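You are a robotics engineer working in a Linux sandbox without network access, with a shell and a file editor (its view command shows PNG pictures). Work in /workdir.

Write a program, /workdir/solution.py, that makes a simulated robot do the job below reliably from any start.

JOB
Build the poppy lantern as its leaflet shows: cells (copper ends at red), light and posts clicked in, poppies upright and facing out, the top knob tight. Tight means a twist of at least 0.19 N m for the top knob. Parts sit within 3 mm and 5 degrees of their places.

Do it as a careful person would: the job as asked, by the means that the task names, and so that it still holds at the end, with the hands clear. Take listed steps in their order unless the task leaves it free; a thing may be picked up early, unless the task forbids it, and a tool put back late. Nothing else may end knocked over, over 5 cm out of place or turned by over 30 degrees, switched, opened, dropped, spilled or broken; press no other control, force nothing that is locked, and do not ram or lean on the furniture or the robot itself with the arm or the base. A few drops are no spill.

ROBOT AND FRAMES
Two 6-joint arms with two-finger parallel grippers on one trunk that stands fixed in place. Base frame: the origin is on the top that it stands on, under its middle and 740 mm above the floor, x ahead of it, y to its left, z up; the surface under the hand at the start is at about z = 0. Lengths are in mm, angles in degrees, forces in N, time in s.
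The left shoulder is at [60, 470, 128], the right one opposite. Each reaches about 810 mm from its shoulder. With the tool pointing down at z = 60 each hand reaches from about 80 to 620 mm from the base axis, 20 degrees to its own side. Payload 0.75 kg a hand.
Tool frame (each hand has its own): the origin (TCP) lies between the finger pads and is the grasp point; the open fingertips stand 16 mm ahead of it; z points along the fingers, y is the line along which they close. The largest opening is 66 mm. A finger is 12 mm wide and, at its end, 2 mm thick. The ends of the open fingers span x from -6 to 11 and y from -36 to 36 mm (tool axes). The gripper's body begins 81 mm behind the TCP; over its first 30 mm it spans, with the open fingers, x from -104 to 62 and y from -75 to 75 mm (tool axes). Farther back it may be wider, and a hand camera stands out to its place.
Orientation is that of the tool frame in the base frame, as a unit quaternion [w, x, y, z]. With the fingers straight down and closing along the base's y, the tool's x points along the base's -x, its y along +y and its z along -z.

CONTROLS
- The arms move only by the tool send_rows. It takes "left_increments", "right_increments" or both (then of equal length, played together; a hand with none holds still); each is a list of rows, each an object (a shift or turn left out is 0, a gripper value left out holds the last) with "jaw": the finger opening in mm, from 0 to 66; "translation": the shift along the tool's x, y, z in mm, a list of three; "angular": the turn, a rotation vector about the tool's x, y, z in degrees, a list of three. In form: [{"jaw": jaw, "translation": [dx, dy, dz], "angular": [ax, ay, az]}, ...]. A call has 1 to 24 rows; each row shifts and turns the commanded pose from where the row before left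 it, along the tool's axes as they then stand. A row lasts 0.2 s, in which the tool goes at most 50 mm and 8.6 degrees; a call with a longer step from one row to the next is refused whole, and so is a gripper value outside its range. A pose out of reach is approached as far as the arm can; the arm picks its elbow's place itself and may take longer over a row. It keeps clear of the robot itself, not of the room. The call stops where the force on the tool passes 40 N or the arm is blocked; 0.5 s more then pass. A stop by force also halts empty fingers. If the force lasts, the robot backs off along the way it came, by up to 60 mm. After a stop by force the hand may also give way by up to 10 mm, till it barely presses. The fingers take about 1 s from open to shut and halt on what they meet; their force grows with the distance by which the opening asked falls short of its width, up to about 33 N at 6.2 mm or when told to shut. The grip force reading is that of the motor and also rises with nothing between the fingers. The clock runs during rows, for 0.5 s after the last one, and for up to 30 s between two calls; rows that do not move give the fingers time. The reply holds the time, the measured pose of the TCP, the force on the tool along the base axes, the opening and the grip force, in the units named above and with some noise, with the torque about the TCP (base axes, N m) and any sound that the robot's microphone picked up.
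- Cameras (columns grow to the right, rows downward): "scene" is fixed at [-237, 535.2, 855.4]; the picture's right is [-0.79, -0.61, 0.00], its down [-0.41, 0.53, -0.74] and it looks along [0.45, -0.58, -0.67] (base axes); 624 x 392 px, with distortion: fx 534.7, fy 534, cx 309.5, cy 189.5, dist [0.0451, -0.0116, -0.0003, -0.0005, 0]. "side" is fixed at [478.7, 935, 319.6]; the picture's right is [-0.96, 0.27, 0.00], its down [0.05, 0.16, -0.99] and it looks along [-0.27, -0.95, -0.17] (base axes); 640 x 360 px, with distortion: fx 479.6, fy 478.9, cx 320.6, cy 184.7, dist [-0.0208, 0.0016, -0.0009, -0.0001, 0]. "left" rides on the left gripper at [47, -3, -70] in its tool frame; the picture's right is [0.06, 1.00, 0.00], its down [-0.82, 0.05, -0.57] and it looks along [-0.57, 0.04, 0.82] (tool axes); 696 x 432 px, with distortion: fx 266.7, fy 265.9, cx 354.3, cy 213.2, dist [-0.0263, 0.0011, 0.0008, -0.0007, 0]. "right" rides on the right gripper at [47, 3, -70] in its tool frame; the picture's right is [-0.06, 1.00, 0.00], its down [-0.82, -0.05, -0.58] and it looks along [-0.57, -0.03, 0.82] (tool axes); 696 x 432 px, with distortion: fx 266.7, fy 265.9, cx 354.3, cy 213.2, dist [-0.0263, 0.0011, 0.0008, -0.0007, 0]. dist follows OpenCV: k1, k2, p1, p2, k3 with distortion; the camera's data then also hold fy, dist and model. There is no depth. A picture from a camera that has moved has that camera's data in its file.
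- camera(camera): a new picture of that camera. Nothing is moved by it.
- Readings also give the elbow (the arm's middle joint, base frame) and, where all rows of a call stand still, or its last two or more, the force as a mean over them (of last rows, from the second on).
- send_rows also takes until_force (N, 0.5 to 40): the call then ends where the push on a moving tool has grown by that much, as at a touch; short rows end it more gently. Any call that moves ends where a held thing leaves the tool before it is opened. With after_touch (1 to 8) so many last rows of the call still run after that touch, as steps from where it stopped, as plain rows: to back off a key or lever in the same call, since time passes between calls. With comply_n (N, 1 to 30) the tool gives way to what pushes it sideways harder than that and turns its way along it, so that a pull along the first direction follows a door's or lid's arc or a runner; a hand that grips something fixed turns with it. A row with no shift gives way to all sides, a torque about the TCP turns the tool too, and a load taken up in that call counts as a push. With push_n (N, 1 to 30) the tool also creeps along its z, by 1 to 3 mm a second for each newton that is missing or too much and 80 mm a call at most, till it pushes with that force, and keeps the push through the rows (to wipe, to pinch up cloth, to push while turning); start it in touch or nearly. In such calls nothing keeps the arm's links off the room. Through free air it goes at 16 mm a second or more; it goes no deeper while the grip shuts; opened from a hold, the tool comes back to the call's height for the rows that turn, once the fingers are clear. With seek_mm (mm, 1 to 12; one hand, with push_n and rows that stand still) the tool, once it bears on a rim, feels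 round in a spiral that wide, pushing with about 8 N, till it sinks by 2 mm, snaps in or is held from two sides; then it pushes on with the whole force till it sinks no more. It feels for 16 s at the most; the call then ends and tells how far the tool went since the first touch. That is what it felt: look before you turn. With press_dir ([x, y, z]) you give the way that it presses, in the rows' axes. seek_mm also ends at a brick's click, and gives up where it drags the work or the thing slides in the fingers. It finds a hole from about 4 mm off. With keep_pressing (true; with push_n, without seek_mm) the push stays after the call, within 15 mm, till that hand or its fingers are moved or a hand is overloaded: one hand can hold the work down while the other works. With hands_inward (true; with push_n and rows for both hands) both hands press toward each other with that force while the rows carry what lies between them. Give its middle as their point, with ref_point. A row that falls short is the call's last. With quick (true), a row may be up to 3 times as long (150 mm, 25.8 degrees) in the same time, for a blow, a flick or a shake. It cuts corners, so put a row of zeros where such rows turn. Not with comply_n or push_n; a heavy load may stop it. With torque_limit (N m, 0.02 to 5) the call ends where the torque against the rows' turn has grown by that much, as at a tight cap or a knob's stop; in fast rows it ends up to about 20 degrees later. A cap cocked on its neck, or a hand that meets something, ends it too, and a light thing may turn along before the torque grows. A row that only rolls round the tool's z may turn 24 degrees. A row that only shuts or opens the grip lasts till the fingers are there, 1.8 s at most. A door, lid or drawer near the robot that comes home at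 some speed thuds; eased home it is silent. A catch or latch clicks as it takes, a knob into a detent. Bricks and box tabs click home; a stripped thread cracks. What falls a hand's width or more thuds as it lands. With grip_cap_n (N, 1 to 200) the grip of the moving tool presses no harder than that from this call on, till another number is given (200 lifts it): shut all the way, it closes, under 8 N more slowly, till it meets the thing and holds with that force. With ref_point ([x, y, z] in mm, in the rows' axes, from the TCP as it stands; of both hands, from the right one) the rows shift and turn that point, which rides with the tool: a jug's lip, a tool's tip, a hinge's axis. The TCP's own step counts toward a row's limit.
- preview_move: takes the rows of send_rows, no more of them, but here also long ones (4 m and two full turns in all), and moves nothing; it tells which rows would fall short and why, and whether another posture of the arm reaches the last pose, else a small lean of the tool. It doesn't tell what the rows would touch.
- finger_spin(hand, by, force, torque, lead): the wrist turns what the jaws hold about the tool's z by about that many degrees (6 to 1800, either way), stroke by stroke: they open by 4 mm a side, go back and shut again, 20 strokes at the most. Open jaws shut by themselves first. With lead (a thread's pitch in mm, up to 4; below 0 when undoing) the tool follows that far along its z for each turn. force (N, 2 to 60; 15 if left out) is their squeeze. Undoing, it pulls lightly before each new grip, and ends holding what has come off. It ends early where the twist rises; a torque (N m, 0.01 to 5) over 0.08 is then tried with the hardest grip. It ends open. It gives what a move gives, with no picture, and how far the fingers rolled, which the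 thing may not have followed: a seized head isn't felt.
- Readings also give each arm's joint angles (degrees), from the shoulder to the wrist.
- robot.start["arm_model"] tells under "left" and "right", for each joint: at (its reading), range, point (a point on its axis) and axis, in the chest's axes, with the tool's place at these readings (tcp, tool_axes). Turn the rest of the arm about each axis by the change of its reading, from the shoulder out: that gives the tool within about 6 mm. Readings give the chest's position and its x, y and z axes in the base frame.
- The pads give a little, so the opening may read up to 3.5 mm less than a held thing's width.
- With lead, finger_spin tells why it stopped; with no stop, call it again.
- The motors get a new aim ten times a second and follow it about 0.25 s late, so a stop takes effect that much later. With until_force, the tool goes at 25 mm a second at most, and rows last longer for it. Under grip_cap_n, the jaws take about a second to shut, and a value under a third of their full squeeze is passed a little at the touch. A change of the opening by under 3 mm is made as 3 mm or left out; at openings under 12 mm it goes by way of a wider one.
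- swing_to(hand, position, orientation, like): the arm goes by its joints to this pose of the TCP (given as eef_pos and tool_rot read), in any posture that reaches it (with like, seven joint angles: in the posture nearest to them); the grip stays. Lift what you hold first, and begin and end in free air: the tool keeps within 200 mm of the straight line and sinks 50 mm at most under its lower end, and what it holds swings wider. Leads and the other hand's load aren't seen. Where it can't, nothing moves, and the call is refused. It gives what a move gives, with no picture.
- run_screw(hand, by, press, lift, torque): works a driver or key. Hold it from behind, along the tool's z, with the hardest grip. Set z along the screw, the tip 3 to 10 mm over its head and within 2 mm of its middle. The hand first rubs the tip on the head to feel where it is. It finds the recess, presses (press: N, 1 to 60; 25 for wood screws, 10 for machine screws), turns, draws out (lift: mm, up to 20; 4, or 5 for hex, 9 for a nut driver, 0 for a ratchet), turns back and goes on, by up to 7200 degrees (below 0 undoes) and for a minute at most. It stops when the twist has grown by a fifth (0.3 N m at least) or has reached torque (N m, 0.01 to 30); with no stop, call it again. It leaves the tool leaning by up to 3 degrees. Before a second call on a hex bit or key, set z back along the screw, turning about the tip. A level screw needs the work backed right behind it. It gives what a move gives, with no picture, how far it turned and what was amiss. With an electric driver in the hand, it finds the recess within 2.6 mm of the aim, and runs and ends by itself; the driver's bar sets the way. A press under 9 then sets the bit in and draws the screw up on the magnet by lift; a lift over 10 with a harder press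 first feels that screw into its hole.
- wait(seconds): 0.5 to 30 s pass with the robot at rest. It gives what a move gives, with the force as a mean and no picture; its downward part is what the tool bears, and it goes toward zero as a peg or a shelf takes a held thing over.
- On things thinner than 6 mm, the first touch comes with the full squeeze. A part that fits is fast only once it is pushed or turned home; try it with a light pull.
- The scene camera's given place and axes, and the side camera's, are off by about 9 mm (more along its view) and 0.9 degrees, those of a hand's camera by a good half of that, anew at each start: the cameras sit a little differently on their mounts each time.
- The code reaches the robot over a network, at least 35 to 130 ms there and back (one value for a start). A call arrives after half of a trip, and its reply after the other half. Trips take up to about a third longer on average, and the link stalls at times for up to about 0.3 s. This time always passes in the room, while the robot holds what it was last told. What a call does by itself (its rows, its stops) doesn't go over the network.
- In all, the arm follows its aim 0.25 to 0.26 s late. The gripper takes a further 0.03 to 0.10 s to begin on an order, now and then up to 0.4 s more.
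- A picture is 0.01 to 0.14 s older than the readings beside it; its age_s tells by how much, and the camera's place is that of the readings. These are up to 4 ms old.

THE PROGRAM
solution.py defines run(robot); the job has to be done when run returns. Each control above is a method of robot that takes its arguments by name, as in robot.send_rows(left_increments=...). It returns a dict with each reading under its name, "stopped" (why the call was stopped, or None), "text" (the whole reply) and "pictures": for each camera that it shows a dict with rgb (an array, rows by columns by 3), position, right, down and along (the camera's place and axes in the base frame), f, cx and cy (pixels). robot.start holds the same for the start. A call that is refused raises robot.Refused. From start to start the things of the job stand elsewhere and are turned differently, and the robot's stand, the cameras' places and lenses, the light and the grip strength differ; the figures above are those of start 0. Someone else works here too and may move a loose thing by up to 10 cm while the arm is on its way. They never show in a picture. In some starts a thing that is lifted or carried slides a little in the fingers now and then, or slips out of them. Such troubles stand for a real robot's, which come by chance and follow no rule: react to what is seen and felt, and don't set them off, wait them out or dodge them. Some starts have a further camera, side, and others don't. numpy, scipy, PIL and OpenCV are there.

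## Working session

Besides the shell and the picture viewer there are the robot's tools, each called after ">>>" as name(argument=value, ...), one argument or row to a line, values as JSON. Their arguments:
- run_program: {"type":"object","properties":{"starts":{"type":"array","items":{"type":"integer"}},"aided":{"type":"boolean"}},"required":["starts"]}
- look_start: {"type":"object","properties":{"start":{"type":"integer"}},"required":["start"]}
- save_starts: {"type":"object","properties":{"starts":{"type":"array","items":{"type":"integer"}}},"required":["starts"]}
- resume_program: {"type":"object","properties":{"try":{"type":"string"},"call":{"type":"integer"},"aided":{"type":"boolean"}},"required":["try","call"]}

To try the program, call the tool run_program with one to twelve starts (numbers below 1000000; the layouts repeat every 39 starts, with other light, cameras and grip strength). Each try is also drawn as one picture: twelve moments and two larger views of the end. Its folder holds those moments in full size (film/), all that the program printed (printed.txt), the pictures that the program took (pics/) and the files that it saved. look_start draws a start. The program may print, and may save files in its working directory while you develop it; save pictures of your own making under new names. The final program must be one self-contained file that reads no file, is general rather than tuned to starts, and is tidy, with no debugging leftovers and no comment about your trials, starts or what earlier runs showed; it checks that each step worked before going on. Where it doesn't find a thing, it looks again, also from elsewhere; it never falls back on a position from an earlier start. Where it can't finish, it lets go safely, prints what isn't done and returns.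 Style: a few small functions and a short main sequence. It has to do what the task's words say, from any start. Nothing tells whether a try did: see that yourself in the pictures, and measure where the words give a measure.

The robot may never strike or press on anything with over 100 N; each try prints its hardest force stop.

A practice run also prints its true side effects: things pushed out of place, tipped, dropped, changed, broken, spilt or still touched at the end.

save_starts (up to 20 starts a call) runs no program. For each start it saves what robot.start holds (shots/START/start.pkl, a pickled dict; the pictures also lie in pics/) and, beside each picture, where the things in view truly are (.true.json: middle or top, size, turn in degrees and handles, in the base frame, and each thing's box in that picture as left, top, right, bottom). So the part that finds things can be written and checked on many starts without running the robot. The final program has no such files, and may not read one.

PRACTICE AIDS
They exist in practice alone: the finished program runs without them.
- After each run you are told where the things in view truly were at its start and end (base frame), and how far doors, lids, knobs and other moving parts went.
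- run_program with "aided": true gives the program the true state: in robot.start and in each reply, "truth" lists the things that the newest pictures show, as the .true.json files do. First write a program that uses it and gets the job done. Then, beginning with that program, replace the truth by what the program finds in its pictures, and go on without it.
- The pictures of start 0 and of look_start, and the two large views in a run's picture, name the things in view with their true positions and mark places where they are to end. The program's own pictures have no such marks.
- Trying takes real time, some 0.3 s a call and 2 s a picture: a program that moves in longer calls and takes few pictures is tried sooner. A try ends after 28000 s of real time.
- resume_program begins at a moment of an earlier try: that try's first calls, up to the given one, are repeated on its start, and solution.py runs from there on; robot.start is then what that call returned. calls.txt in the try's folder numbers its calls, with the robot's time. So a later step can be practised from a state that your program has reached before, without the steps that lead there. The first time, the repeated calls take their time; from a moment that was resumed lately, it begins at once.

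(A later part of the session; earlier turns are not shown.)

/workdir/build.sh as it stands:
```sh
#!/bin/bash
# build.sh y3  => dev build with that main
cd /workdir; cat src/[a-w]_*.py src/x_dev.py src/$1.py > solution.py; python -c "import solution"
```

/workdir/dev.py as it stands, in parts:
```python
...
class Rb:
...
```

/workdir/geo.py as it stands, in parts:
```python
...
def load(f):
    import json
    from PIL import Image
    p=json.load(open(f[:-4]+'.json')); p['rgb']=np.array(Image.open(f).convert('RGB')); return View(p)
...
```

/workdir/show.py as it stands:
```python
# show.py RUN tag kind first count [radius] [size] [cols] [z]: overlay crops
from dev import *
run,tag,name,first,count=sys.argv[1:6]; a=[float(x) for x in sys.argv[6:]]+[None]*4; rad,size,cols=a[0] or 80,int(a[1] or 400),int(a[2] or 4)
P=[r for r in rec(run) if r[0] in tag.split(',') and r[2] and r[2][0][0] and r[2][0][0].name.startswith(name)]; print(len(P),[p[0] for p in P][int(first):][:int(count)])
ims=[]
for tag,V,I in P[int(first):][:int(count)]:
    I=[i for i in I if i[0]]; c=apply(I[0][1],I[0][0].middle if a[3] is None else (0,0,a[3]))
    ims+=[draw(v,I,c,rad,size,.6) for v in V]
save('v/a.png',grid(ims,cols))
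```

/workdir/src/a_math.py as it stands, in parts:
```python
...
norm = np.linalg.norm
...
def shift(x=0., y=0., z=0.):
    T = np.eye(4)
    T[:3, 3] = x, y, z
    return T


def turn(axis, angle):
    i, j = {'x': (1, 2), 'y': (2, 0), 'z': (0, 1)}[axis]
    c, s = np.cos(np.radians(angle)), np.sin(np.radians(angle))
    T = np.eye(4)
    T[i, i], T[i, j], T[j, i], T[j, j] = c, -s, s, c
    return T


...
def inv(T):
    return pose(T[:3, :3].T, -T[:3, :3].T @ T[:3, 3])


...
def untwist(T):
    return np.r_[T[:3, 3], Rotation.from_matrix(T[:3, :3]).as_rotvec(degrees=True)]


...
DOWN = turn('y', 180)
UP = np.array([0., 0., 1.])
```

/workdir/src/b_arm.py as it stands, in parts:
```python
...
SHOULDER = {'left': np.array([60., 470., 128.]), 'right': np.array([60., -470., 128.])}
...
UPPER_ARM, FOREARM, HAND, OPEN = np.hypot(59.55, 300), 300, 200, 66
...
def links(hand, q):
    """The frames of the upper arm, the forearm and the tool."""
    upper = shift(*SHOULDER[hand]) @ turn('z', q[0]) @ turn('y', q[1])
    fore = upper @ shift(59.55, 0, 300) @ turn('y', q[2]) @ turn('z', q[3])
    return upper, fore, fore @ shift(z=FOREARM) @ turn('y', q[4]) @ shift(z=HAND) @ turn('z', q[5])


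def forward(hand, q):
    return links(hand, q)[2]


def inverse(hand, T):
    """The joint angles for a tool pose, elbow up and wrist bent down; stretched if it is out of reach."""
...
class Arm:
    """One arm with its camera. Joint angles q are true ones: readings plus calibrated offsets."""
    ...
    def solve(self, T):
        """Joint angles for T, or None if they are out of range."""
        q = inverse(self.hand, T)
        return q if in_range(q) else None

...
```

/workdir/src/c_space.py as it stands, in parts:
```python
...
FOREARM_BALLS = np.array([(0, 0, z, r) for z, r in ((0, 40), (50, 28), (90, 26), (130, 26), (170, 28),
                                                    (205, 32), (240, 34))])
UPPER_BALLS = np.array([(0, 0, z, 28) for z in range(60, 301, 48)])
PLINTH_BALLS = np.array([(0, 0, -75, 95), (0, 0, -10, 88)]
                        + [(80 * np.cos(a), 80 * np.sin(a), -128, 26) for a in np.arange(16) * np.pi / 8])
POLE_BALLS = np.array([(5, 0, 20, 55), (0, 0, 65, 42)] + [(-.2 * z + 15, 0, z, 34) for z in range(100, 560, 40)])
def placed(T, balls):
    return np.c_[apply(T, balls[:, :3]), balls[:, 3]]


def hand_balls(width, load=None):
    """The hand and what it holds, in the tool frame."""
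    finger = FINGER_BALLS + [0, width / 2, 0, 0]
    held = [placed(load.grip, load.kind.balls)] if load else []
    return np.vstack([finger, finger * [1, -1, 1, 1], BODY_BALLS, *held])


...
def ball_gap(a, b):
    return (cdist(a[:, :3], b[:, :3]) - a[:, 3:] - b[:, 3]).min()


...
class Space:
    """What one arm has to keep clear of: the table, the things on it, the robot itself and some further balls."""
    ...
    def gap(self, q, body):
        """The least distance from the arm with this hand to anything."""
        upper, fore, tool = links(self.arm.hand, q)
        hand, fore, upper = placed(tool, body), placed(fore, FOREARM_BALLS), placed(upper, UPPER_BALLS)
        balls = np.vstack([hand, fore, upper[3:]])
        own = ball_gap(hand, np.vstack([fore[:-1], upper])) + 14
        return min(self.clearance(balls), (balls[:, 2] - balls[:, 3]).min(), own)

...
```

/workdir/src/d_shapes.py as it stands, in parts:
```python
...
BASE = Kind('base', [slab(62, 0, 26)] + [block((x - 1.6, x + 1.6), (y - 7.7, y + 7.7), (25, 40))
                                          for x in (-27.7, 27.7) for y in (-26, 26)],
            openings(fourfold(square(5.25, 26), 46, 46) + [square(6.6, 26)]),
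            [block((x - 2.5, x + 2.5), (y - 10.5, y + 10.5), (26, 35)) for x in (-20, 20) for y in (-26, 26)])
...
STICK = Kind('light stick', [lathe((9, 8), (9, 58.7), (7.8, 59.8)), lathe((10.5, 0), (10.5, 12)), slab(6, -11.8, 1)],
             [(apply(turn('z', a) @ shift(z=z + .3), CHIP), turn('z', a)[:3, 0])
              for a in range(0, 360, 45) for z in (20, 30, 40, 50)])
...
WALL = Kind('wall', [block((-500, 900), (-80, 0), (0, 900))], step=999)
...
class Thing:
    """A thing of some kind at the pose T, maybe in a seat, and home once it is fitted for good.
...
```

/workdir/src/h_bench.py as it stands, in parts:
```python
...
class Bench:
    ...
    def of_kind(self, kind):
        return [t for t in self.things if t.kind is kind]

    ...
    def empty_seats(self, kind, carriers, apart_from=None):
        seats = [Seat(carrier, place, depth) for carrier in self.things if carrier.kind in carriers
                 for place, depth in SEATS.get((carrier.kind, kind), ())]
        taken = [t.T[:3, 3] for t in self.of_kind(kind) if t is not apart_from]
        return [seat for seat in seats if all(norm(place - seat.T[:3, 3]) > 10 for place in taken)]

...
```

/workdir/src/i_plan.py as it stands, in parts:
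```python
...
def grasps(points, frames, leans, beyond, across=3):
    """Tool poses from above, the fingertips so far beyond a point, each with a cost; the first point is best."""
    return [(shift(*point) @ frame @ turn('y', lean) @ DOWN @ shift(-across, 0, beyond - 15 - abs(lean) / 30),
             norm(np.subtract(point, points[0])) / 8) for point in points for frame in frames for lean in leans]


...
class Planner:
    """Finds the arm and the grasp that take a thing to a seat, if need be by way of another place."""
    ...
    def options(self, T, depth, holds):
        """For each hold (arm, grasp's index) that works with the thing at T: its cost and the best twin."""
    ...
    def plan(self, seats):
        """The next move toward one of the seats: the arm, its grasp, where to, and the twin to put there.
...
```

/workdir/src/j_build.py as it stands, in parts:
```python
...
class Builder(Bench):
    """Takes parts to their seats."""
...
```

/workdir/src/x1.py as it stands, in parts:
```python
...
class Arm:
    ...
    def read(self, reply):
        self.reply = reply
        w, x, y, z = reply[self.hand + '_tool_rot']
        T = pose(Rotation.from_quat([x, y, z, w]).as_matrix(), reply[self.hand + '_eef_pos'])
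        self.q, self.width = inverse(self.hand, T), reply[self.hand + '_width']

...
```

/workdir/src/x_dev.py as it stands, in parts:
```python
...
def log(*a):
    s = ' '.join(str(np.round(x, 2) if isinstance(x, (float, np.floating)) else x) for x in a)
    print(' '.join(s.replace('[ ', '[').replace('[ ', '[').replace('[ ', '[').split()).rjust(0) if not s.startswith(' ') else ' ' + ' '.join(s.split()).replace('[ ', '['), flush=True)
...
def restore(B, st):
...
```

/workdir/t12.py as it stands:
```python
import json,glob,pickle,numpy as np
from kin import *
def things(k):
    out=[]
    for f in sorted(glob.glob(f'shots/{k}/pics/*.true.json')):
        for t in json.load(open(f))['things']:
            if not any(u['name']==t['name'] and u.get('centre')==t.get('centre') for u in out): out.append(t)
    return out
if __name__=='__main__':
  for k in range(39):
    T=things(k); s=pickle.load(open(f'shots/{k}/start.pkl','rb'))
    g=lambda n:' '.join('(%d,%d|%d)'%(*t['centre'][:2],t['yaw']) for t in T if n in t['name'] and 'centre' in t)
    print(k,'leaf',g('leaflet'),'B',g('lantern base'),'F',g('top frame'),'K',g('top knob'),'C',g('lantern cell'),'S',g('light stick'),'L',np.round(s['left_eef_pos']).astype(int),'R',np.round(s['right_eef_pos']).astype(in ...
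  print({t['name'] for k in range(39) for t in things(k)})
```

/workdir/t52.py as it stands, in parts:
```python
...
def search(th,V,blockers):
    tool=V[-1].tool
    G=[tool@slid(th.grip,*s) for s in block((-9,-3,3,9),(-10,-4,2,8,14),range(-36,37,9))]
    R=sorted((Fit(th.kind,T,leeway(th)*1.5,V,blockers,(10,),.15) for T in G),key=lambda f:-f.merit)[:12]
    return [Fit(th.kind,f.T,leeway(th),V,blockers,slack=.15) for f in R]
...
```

```bash
cd /workdir && cat > t68.py <<'E'
from dev import *
exec(open('src/x_dev.py').read().split('job = run')[0].split('ALL =')[1].join(['ALL =','']))
S=pickle.load(open('runs/027_start8/states.pkl','rb')); print(sorted(S))
st,_=pickle.load(open('runs/015_start8/log.pkl','rb'))
Arm.look=lambda s:None
B=Builder(Rb(st)); restore(B,S[137])
t,=B.of_kind(STICK); print(t.middle,t.T[:3,2])
P=Planner(B,t); arm,G,seat,tw=P.plan(B.empty_seats(STICK,(BASE,),t)); print(P.total, seat.carrier)
for z in 0,19,55:
    T=shift(z=z)@t.T@G; q=arm.solve(T); print(z,q,T[:3,3],T[:3,2],T[:3,0])
    hb=placed(T,hand_balls(29)); pl=PLINTH_BALLS+[*SHOULDER['right'],0]
    d=cdist(hb[:,:3],pl[:,:3])-hb[:,3:]-pl[:,3]; i,j=np.unravel_index(d.argmin(),d.shape); print('  plinth',d.min(),hand_balls(29)[i],PLINTH_BALLS[j])
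    d=cdist(hb[:,:3],POLE_BALLS[:,:3])-hb[:,3:]-POLE_BALLS[:,3]; print('  pole',d.min())
    up,fo,_=links('right',q); print('  own',ball_gap(hb,np.vstack([placed(fo,FOREARM_BALLS)[:-1],placed(up,UPPER_BALLS)])))
here=P.options(t.T,0,P.holds)
for h in sorted(here,key=lambda h:here[h][0])[:12]:
    T=t.T@here[h][1]@P.grasps[h[1]]; print(h[0].hand,here[h][0],np.degrees(np.arccos(-T[2,2])),h[0].solve(T))
E
OMP_NUM_THREADS=1 python t68.py
```

```text
[0, 66, 78, 100, 111, 137, 171, 202, 232, 260, 290, 319, 352, 396, 425]
[  -7.08 -320.49    9.2 ] [-0.96 -0.27 -0.03]
6.495209148440072 <dev.Thing object at 0x7fb577ba6650>
0 [156.45   9.71 141.22 -29.28  70.86 -19.09] [ -34.05 -328.19   14.07] [ 0.7   0.2  -0.69] [0.66 0.19 0.73]
  plinth 36.897222625657946 [  9.  64. -90.  19.] [  0.   0. -75.  95.]
  pole 237.1683159695272
  own 21.000000000000057
19 [156.45   5.75 140.71 -28.61  74.77 -21.35] [ -34.05 -328.19   33.07] [ 0.7   0.2  -0.69] [0.66 0.19 0.73]
  plinth 41.723200232114664 [  9.  64. -90.  19.] [  0.   0. -75.  95.]
  pole 241.5304488598611
  own 21.000000000000043
55 [156.45  -1.07 138.97 -27.79  82.32 -25.48] [ -34.05 -328.19   69.07] [ 0.7   0.2  -0.69] [0.66 0.19 0.73]
  plinth 42.26874936144557 [  9.  64. -90.  19.] [  0.   0. -10.  88.]
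  pole 245.61224350253468
  own 20.999999999999986
right 0.559978129853861 16.607934585038336 [138.69 -12.33 150.84 -17.75  52.02 -44.97]
right 1.0505764562471267 16.607934585038336 [140.64 -11.44 150.03 -17.26  52.34 -43.38]
right 1.1189967315765805 16.607934585038336 [137.23 -13.29 151.27 -17.99  52.23 133.65]
right 1.2471484001546647 31.60793458503831 [149.51  -2.06 146.34 -25.65  61.29 -28.83]
right 1.2831253452213316 16.607934585038336 [139.25 -12.42 150.5  -17.51  52.55 135.31]
right 1.5543765260444986 31.607934585038336 [148.55  -3.29 146.86 -25.98  61.67 150.24]
right 1.8320825952108928 31.60793458503831 [150.96  -1.15 145.24 -24.85  61.82 -28.05]
right 2.0143366905734146 31.60793458503831 [147.2   -3.4  147.92 -26.91  60.48 -30.09]
right 2.0516559026455696 31.607934585038336 [150.04  -2.37 145.79 -25.17  62.2  151.07]
right 2.3151566537740624 31.607934585038336 [146.17  -4.64 148.4  -27.26  60.88 148.9 ]
right 2.7272934580467703 14.09020191947069 [119.19  -8.14 145.76   2.    56.39 -77.85]
right 2.828789245895966 14.09020191947069 [117.65  -8.4  145.99   1.55  56.45 100.91]
```

View /workdir/runs/027_start8/film/06_305s.png

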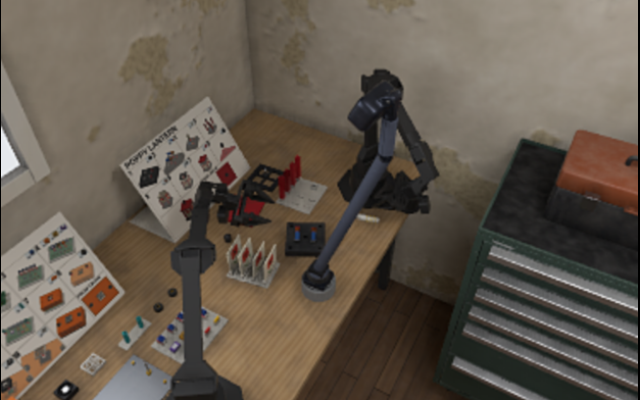

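```bash
cd /workdir && cat > src/y7.py <<'E'
def main(robot):
    import re
    robot = robot.robot
    arm = Arm(robot, 'right'); rng = np.random.default_rng(1); out = []
    space = Space(arm, [Thing(WALL, shift(y=-2000))]); body = hand_balls(OPEN)
    T0 = forward('right', arm.aim)
    while len(out) < 260:
        pole = len(out) >= 200
        a, r = (rng.uniform(-30, 150), rng.uniform(90, 220)) if not pole else (rng.uniform(-120, 30), rng.uniform(60, 160))
        c = np.zeros(3) if pole else SHOULDER['right'] * (1, 1, 0)
        u = np.array([np.cos(np.radians(a)), np.sin(np.radians(a)), 0])
        T = shift(*(c + r * u + rng.uniform(20, 120) * UP)) @ turn('z', rng.uniform(-180, 180)) @ turn('y', rng.uniform(-60, 60)) @ DOWN
        way = [shift(*u * d) @ T for d in (130, 90, 60, 30, 0, -30)]
        qs = [arm.solve(W) for W in way]
        if any(q is None for q in qs[:5]) or space.gap(qs[0], body) < 5: continue
        q0 = arm.q; mid = [forward('right', q0 + (qs[0] - q0) * f) for f in (.25, .5, .75)]
        P = [T0] + mid + way[:6 if qs[5] is not None else 5]
        rows = [dict(translation=s[:3].round(1).tolist(), angular=s[3:].round(2).tolist()) for s in (untwist(inv(x) @ y) for x, y in zip(P, P[1:]))]
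        try: t = robot.preview_move(right_increments=rows)['text']
        except robot.Refused as e: t = 'REFUSED ' + str(e)
        out.append((P, t))
        if len(out) < 6: print(t)
    pickle.dump(out, open('prev.pkl', 'wb'))
E
./build.sh y7
```

```text
(no output)
```

>>> run_program(
  starts=[8],
  aided=true,
)

```text
start 8: the program ran to its end; ended at 10 s after 260 calls; force stops 0; side effects: none; picture: runs/031_start8/film.png
truly, at the start (base frame, mm): lantern base middle [124.0, -138.0, 21.0], turned -61.0 degrees; poppy pane middle [148.0, 29.0, 52.0], turned -80.0 degrees; poppy pane middle [184.0, 35.0, 52.0], turned -80.0 degrees; poppy pane middle [224.0, 42.0, 52.0], turned -80.0 degrees; poppy pane middle [259.0, 48.0, 52.0], turned -80.0 degrees; top frame middle [401.0, -332.0, 24.0], turned 93.0 degrees; lantern roof middle [381.0, -154.0, 19.0], turned 11.0 degrees; lantern cell middle [114.0, -293.0, 7.0], turned 77.0 degrees; lantern cell middle [240.0, -285.0, 17.0], turned -87.0 degrees; light stick middle [-8.0, -322.0, 10.0], turned -164.0 degrees; grooved post middle [287.0, -259.0, 65.0], turned -87.0 degrees; grooved post middle [289.0, -298.0, 65.0], turned -87.0 degrees; grooved post middle [291.0, -337.0, 65.0], turned -87.0 degrees; grooved post middle [294.0, -376.0, 65.0], turned -87.0 degrees; top knob middle [343.0, -23.0, 15.0], turned 160.0 degrees; panel rack middle [204.0, 38.0, 10.0], turned -80.0 degrees
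truly, at the end (base frame, mm): lantern base middle [124.0, -138.0, 21.0], turned -61.0 degrees; poppy pane middle [148.0, 29.0, 52.0], turned -80.0 degrees; poppy pane middle [184.0, 35.0, 52.0], turned -80.0 degrees; poppy pane middle [224.0, 42.0, 52.0], turned -80.0 degrees; poppy pane middle [259.0, 48.0, 52.0], turned -80.0 degrees; top frame middle [401.0, -332.0, 24.0], turned 93.0 degrees; lantern roof middle [381.0, -154.0, 19.0], turned 11.0 degrees; lantern cell middle [114.0, -293.0, 7.0], turned 77.0 degrees; lantern cell middle [240.0, -285.0, 17.0], turned -87.0 degrees; light stick middle [-8.0, -322.0, 10.0], turned -164.0 degrees; grooved post middle [287.0, -259.0, 65.0], turned -87.0 degrees; grooved post middle [289.0, -298.0, 65.0], turned -87.0 degrees; grooved post middle [291.0, -337.0, 65.0], turned -87.0 degrees; grooved post middle [294.0, -376.0, 65.0], turned -87.0 degrees; top knob middle [343.0, -23.0, 15.0], turned 160.0 degrees; panel rack middle [204.0, 38.0, 10.0], turned -80.0 degrees
```

```bash
cd /workdir && ./build.sh y4; head -c 3500 runs/031_start8/printed.txt
```

```text
every row is in reach
right hand would fall short: row 8 (row 8: the arm would meet the robot's body; short by 8.0 mm and 0.0 degrees; no clear posture reaches the last pose from here; it does with the tool turned by [-9.0, 8.0, -9.0] degrees about the base axes)
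right hand would fall short: row 9 (row 9: the arm would meet the robot's body; short by 24.0 mm and 0.0 degrees; no clear posture reaches the last pose from here; it does with the tool turned by [-16.0, -24.0, -8.0] degrees about the base axes)
right hand would fall short: row 8, 9 (row 8: the arm would meet the robot's body; short by 32.0 mm and 0.0 degrees; no clear posture reaches the last pose from here)
right hand would fall short: row 8, 9 (row 8: the arm would meet the robot's body; short by 27.0 mm and 0.0 degrees; no clear posture reaches the last pose from here)
                                                                                          
                                                                                          
                                                                                          
                                                                                          
                                                                                          
                                                                                          
                                                                                          
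                                                                                          
                                                                                          
                                                                                          
                                                                                          
                                                                                          
                                                                                          
                                                                                          
                                                                                          
                                                                                          
                                                                                          
                                                                                          
                                                                                          
                                                                                          
                                                                                          
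                                                                                          
                                                                                          
                                                                                          
                                                                                          
                                                                                          
                                                                                          
                                                                                          
                                                                                          
                 
```

```bash
cd /workdir && cat > t69.py <<'E'
from dev import *
import re
D=pickle.load(open('runs/031_start8/prev.pkl','rb')); out=[]; free=[]
import collections; C=collections.Counter()
for P,t in D:
    m=re.search(r'\(row (\d+): (.*?); short by (\S+) mm and (\S+) deg',t)
    C[m and m[2]]+=1
    if not m: free+=P[4:]; continue
    k=int(m[1])
    if 'body' not in m[2] or k<5: continue
    free+=P[4:k]
    d=P[k-1][:3,3]-P[k][:3,3]; out.append(shift(*d/norm(d)*float(m[3]))@P[k])
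print(C,len(out))
pickle.dump((out,free),open('v/bound.pkl','wb'))
hb0=hand_balls(OPEN); rows=[]
for T in out:
    q=inverse('right',T); up,fo,_=links('right',q)
    hb=placed(T,hb0); al=np.vstack([hb,placed(fo,FOREARM_BALLS),placed(up,UPPER_BALLS)[3:]])
    g=[]
    for S in PLINTH_BALLS+[*SHOULDER['right'],0],POLE_BALLS:
        d=cdist(al[:,:3],S[:,:3])-al[:,3:]-S[:,3]; i,j=np.unravel_index(d.argmin(),d.shape); g.append((d.min(),i,j))
    w=int(g[1][0]<g[0][0]); d,i,j=g[w]
    rows.append((w,d,ball_gap(hb,np.vstack([placed(fo,FOREARM_BALLS)[:-1],placed(up,UPPER_BALLS)])),*(hb0[i,:3] if i<len(hb0) else (999,0,i-len(hb0))),*(al[i,:3]-(0 if w else SHOULDER['right']*(1,1,0))),q[0],q[2]))
R=np.array(rows)
for w in 0,1:
    X=R[R[:,0]==w]; print(w,len(X),np.percentile(X[:,1],[0,10,50,90,100])); print(X[np.argsort(-X[:,1])][:14,1:].round(0))
E
OMP_NUM_THREADS=1 python t69.py
```

```text
Counter({"the arm would meet the robot's body": 167, None: 85, 'the arm would meet the other arm': 8}) 162
0 129 [-40.8  -27.52   5.64  21.78  77.28]
[[  77.   21.    9.   64.  -90. -170.   54.  163.  156.  135.]
 [  58.   21.   14.   46.  -32. -135.   85.   75.  148.  141.]
 [  50.   21.    9.   64.  -90. -129.   89.  133.  139.  143.]
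 [  35.   21.   -9.  -64.  -90. -105.   91.  147.  129.  145.]
 [  29.   21.   10.   39.   -2.   95.   81.   81.   70.  140.]
 [  25.   21.    9.   37.    5.  -36.  115.   73.  140.  138.]
 [  24.   21.   -9.  -64.  -90.   69.  112.  127.   55.  146.]
 [  24.   21.    8.   34.   14.  110.   43.   79.   46.  138.]
 [  23.   21.  -90.    9. -114.  107.    2.  197.  -19.  145.]
 [  22.   21.    8.  -34.   14.  -17.  114.   79.  112.  134.]
 [  22.   21.    9.   64.  -90.   99.   91.   75.    7.  158.]
 [  22.   21.   -9.   64.  -90.  -51.  118.  109.  114.  147.]
 [  22.   21.   -7.  -41.  -10.  -29.  111.  119.  118.  136.]
 [  22.   21.   -9.  -64.  -90.  112.   65.   95.   12.  152.]]
1 33 [-36.88 -21.6   -9.26  -1.39   1.66]
[[   2.   21.   12.  -43.  -20.    6.  -61.   36.   87.  119.]
 [  -0.   21.  -15.   49.  -46.    9.  -38.  145.   93.  114.]
 [  -1.   21.    8.   34.   14.   43.  -35.   40.   72.   92.]
 [  -1.   21.   11.   41.  -10.   45.  -39.   40.   89.  109.]
 [  -2.   21.   -9.   64.  -90.    8.  -56.   81.  107.  128.]
 [  -2.   21.    6.  -34.   14.    2.  -36.   84.  114.  134.]
 [  -3.   21.   -9.  -64.  -90.   34.  -35.   97.  103.  107.]
 [  -3.   21.   12.   43.  -20.   20.  -28.  109.   81.   91.]
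 [  -4.   21.  -90.    9. -114.   46.  -36.   82.   91.   97.]
 [  -6.   21.    9.   35.   10.   16.  -34.   69.   91.  112.]
 [  -6.   21.    8.  -34.   14.   -6.  -36.   71.   86.  126.]
 [  -6.   21.  -90.   -9. -114.   31.  -19.  129.   91.   96.]
 [  -7.   21.   -9.   64.  -90.  -52.  -24.  149.  111.  102.]
 [  -7.   21.  -90.   -9. -114.  -35.  -36.  115.  105.  103.]]
```

```bash
cd /workdir && cat > t70.py <<'E'
from dev import *
from scipy.optimize import differential_evolution,minimize
out,free=pickle.load(open('v/bound.pkl','rb')); hb0=hand_balls(OPEN)
def balls(T):
    q=inverse('right',T); up,fo,_=links('right',q)
    return np.vstack([placed(T,hb0),placed(fo,FOREARM_BALLS)])
ok=lambda b: ball_gap(b,POLE_BALLS)>15
A=np.array([b for b in map(balls,out) if ok(b)]); F=np.array([b for b in map(balls,free) if ok(b)])[::3]
for X in A,F: X[...,:2]-=SHOULDER['right'][:2]
def box(X,lo,hi): return (norm(np.maximum(np.maximum(lo-X[...,:3],X[...,:3]-hi),0),axis=-1)+np.minimum(np.maximum(lo-X[...,:3],X[...,:3]-hi).max(-1),0)-X[...,3]).min(-1)
def cyl(X,r,h):
    d=np.stack([norm(X[...,:2],axis=-1)-r,X[...,2]-h],-1); return (norm(np.maximum(d,0),axis=-1)+np.minimum(d.max(-1),0)-X[...,3]).min(-1)
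def gap(X,p): return np.minimum(box(X,np.array([p[0],-p[2],-50]),np.array([p[1],p[2],p[3]])),cyl(X,p[4],p[5]))
def cost(p): return np.minimum(np.abs(gap(A,p)),25).mean()+np.minimum(np.maximum(-gap(F,p),0),25).mean()
r=differential_evolution(cost,[(-260,-60),(40,130),(40,130),(0,120),(30,110),(60,200)],seed=0,maxiter=40,popsize=8,polish=False); print(r.x,r.fun)
g=gap(A,r.x); print(np.percentile(g,[0,5,25,50,75,95,100]),np.percentile(gap(F,r.x),[0,1,5]))
E
OMP_NUM_THREADS=1 python t70.py
```

```text
[-253.43  108.65   70.56   80.08  109.48   93.34] 4.015383805926621
[-13.49  -8.26  -3.29   0.01   2.65   8.28  19.49] [-6.64 -2.88  3.25]
```

```bash
cd /workdir && cat >> t70.py <<'E'
def ball(X,z,r): return (norm(X[...,:3]-(0,0,z),axis=-1)-r-X[...,3]).min(-1)
def gap2(X,p): return np.minimum.reduce([box(X,np.array([-255,-p[1],-50]),np.array([p[0],p[1],p[2]])),ball(X,p[3],p[4]),ball(X,p[5],p[6])])
def cost2(p):
    g=gap2(A,p); return np.minimum(np.where(g>0,5*g,-g),60).mean()+np.minimum(np.maximum(-gap2(F,p),0),25).mean()
r=differential_evolution(cost2,[(40,130),(40,130),(0,120),(0,90),(60,130),(90,170),(40,110)],seed=0,maxiter=60,popsize=8,polish=False); print(r.x,r.fun)
g=gap2(A,r.x); print(np.percentile(g,[0,5,25,50,75,95,100]),np.percentile(gap2(F,r.x),[0,1,5]))
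E
sed -i 's/^r=differential_evolution(cost,/#&/; s/^g=gap(A/#&/' t70.py; OMP_NUM_THREADS=1 python t70.py
```

```text
[114.03  81.97  81.91  14.24 129.97 121.67  48.5 ] 9.275707102457725
[-29.45 -23.08 -10.64  -4.67  -1.13   3.59   9.11] [-18.12  -7.62  -0.17]
```

```bash
cd /workdir && python - <<'E'
import re,glob,collections,numpy as np
W=collections.defaultdict(list)
for f in glob.glob('runs/02[567]_*/printed.txt'):
    k=None
    for l in open(f):
        if l.startswith('PICK'): k=l.split()[1]
        m=re.match(r' (shut|up|z|seek|hook) .* w (\S+) ',l)
        if m: W[k].append(float(m[2]))
        m=re.match(r' stroke \[.*\] (\S+) ',l)
        if m: W['stroke'].append(float(m[1]))
for k,v in W.items(): print(k,np.percentile(v,[0,1,50,99,100]))
E
grep -h "stroke\|^PICK tighten" runs/026_start{6,13}/printed.txt runs/027_start{3,4}/printed.txt | cut -c1-70 | head -40; cat t28.py
```

```text
cell [12.5 12.5 12.9 13.  14.1]
light [16.1 16.1 16.4 16.7 16.7]
post [15.  15.  15.2 15.3 15.4]
pane [1.8 1.9 2.1 2.3 2.3]
top [20.  20.  20.4 24.7 24.7]
roof [26.2 26.2 26.6 27.  27. ]
knob [22.6 22.6 24.5 24.7 24.7]
tighten [21.7   21.7   24.35  26.277 26.6  ]
stroke [21.8   21.935 24.1   24.6   24.6  ]
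PICK tighten left lean 0 True call 606
 stroke [161.35 -11.84 180.56] 22.0 6.6
 stroke [161.35 -11.64 179.47] 21.8 3.9
 stroke [161.25 -11.35 181.17] 22.6 -0.9
 stroke [161.16 -11.85 181.15] 22.8 0.2
 stroke [161.36 -11.64 180.56] 22.7 2.9
 stroke [161.36 -11.65 180.64] 23.5 6.3
 stroke [161.35 -11.25 181.34] 24.2 -0.2
 stroke [161.46 -11.45 181.75] 24.4 -1.0
PICK tighten right lean 0 True call 685
 stroke [150.35 -35.89 184.46] 23.0 3.5
 stroke [150.25 -35.99 184.45] 23.2 1.2
 stroke [150.05 -36.1 183.65] 23.5 0.2
 stroke [150.35 -35.79 183.85] 23.9 1.2
 stroke [150.25 -35.9 183.95] 24.2 3.3
 stroke [149.45 -36.2 184.45] 24.4 0.0
 stroke [149.85 -36. 184.75] 24.4 1.9
 stroke [149.56 -36.3 184.65] 24.4 1.4
PICK tighten right lean 0 True call 646
 stroke [189.2 -141.38 186.35] 24.5 1.0
 stroke [189.1 -141.68 185.74] 24.5 2.1
 stroke [189.4 -141.69 185.53] 24.5 -0.3
 stroke [189.11 -142.39 185.54] 24.5 1.0
 stroke [189.1 -141.58 185.94] 24.5 -0.1
 stroke [189.1 -141.78 185.85] 24.5 0.1
 stroke [189. -141.89 185.94] 24.5 0.9
 stroke [189.1 -141.58 186.14] 24.5 5.4
PICK tighten right lean 0 True call 724
 stroke [280.75 -119.2 184.94] 23.8 3.9
 stroke [280.54 -119.69 184.55] 24.1 -0.6
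 stroke [280.85 -119.4 183.94] 24.1 -0.7
 stroke [281.15 -119.11 182.74] 24.0 2.5
 stroke [280.95 -119.01 182.84] 24.3 -0.2
 stroke [280.34 -119.59 183.65] 24.5 -0.4
 stroke [280.65 -119.2 183.64] 24.5 0.1
 stroke [281.05 -119.01 183.74] 24.5 4.9
from dev import *
import sys
for k in map(int,sys.argv[1:]):
    st=pickle.load(open(f'shots/{k}/start.pkl','rb')); B=Bench(Rb(st)); B.things=from_truth({str(i):[t] for i,t in enumerate(true_things(k)) if "centre" in t})+[Thing(WALL,shift(y=-580)),Thing(BEYOND,np.eye(4))]
    xm=max(t.middle[0]+(65 if t.kind in(ROOF,FRAME) else 15) for t in B.things if t.kind in(ROOF,FRAME,KNOB)); 
    B.things.append(Thing(LEAFLET,shift(max(490,xm+5),-80)@turn('y',25)))
    for t in B.of_kind(PANE):
        if t.T[0,0]>0: t.T=t.T@QUARTERS[2]
    for t in B.of_kind(CELL):
        if t.T[2,3]>8: t.T[2,3]=max(t.T[2,3],14)
    out=[]; t0=time.time()
    for kind in CELL,STICK,POST,PANE,FRAME,ROOF,KNOB:
        loose=B.of_kind(kind); o=[]
        for n in range(12):
            if not loose: break
            t=min(loose,key=lambda t:(t.seat is None,norm(t.T[:3,3]-SHOULDER['right']))); seats=B.empty_seats(kind,(BASE,),t)
            P=Planner(B,t)
            try: arm,G,seat,twin=P.plan(seats)
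            except Trouble: o.append('XXX'); loose.remove(t); B.things.remove(t); B.things.append(Thing(kind,seats[0].T)); continue
            t.T=seat.T; t.seat=seat; fin=seat in seats
            if P.total>13 or not fin: o.append(f"{arm.hand[0]}{'' if fin else '>'}{P.total:.0f}")
            if fin: loose.remove(t)
        if o: out+=[kind.name.split()[-1],*o]
    print(k,' '.join(out),end=' | ',flush=True)
```

```bash
cd /workdir && grep -n -A14 "^PICK top" runs/027_start0/printed.txt | grep -v settle | cut -c1-160 | head -24
```

```text
589:PICK top frame right lean 0.38 True call 615
590- locate top frame 0.67 400.67 [-0.64 -1.19 -0.88 -0.07 0.25 -0.03]
593- locate top frame 0.64 677.17 [0.19 0. 0.03 -0.07 0.02 0.01]
594- down [0.14 0.05 0.13] [-0.12 0.57 0.57] F [0.7 -0.3 5.7] w 32.0 0.1
595- shut [-0.01 0.38 0.02] [-0.52 0.37 -0.92] F [-2.9 -1.5 1.9] w 20.8 33.3
596- up [-0.03 0.61 -0.1 ] [-1.8 0.58 -1.38] F [0.6 0.9 -7.8] w 20.8 32.5
597- grip 0.61 293.0 [0.36 -0.02 0.35 -0. -0.03 -0.07]
598- fine 0.61 292.0 [0.36 -0.02 0.36 0.01 -0.03 -0.08]
599-PLACE lean 0.67 True call 626
600- locate base 0.68 794.91 [-0.11 0.7 -0.27 -0.09 -0.03 0.18]
601- anchor left 0.68 795.55 [-0.07 -0.02 -0.06 0.09 0.05 0.01]
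602- anchor right 0 0 [0. 0. 0. 0. 0. 0.]
603- grip 0.32 515.73 [-1.76 -0.05 -1.68 -0.58 0. -1.56]
--
629:PICK top frame right lean 0.0 True call 649
630- locate top frame 0.32 447.21 [-0.58 -0.59 1.72 0.07 -0.11 -0.16]
631- wide 0.67 421.42 [0.38 0.97 -0.92 -0.1 -0.36 -11.05]
633- locate top frame 0.65 777.97 [-0.13 -0.02 -0.18 -0.07 -0.06 0.01]
634- down [0.18 0.21 0.03] [0.15 0.76 0.07] F [1.9 0.2 4.7] w 32.2 0.1
635- shut [0.18 0.21 0.03] [-0.05 0.66 -0.33] F [1.6 1.2 7.6] w 20.5 33.2
636- up [-0.25 0.5 -0.13] [-1.61 0.47 -2.48] F [0.9 1. -9.1] w 20.5 32.8
637- grip 0.67 324.98 [0.15 0.15 0.08 0.1 0.04 -0.16]
638- fine 0.67 324.98 [0.16 0.15 0.07 0.1 0.04 -0.16]
639-PLACE lean 0.21 True call 659
```

```bash
cd /workdir && sed -n 603,628p runs/027_start0/printed.txt | cut -c1-150; OMP_NUM_THREADS=1 python show.py 027_start0 grip top 0 3 90 380 4
```

```text
 grip 0.32 515.73 [-1.76 -0.05 -1.68 -0.58 0. -1.56]
 fine 0.33 515.54 [-2.04 0. -1.82 -0.99 0.15 -1.76]
REPLAN
PLACE lean 0.66 True call 631
 locate base 0.7 471.04 [-0.17 -0.6 0.03 0.09 0.21 0.16]
 anchor left 0.7 470.99 [-0.08 -0.05 -0.09 0.11 -0.03 -0.03]
 anchor right 0 0 [0. 0. 0. 0. 0. 0.]
 grip 0.3 679.65 [0.03 0.18 -0.64 0.01 -0.83 1.31]
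 slid? 0.32 729.3 [-7.75 0.55 -0.69 0.62 16.65 0.49]
 fine 0.32 726.83 [-7.81 0.62 -0.64 0.68 16.46 0.51]
REPLAN
PLACE lean 0.52 True call 636
 locate base 0.68 524.14 [1.46 0.86 0.15 -0.1 -0.07 -0.11]
 anchor left 0.68 537.49 [-0.06 -0. 0.48 0.07 0.01 -0.02]
 anchor right 0 0 [0. 0. 0. 0. 0. 0.]
 grip 0.31 717.91 [-0.1 0.02 -2.74 -0.49 0.96 1.59]
 slid? 0.33 738.38 [0.98 0.16 -2.46 0.16 7.97 -0.35]
 fine 0.32 746.33 [1.05 0.21 -2.6 0.28 8.03 -0.28]
REPLAN
PLACE lean 0.53 False call 640
 settle [0.24 -0.03 0.94] [0.09 -0.17 0.04 -0.25 -0.03 0.11]
 z 7 [0.08 0.25 -0.25] [0.4 0.4 6.24] F [1.4 0.3 4.8] w 20.2 32.8
 z 4 [0.09 0.25 -0.24] [0.5 0.2 3.64] F [0.2 -0.1 4.9] w 20.2 33.4
 z 1 [0.08 0.14 -0.24] [0.3 0.3 1.13] F [-0.3 -0.4 5.5] w 20.2 33.0
 z -2 [0.2 0.02 -0.24] [0.51 0.8 0.72] F [1.8 0.1 12.9] w 20.2 32.5
 open [0.2 0.02 -0.24] [0.51 0.9 0.92] F [0.1 -0.4 -0.7] w 32.2 0.1
6 ['grip', 'grip', 'grip']
```

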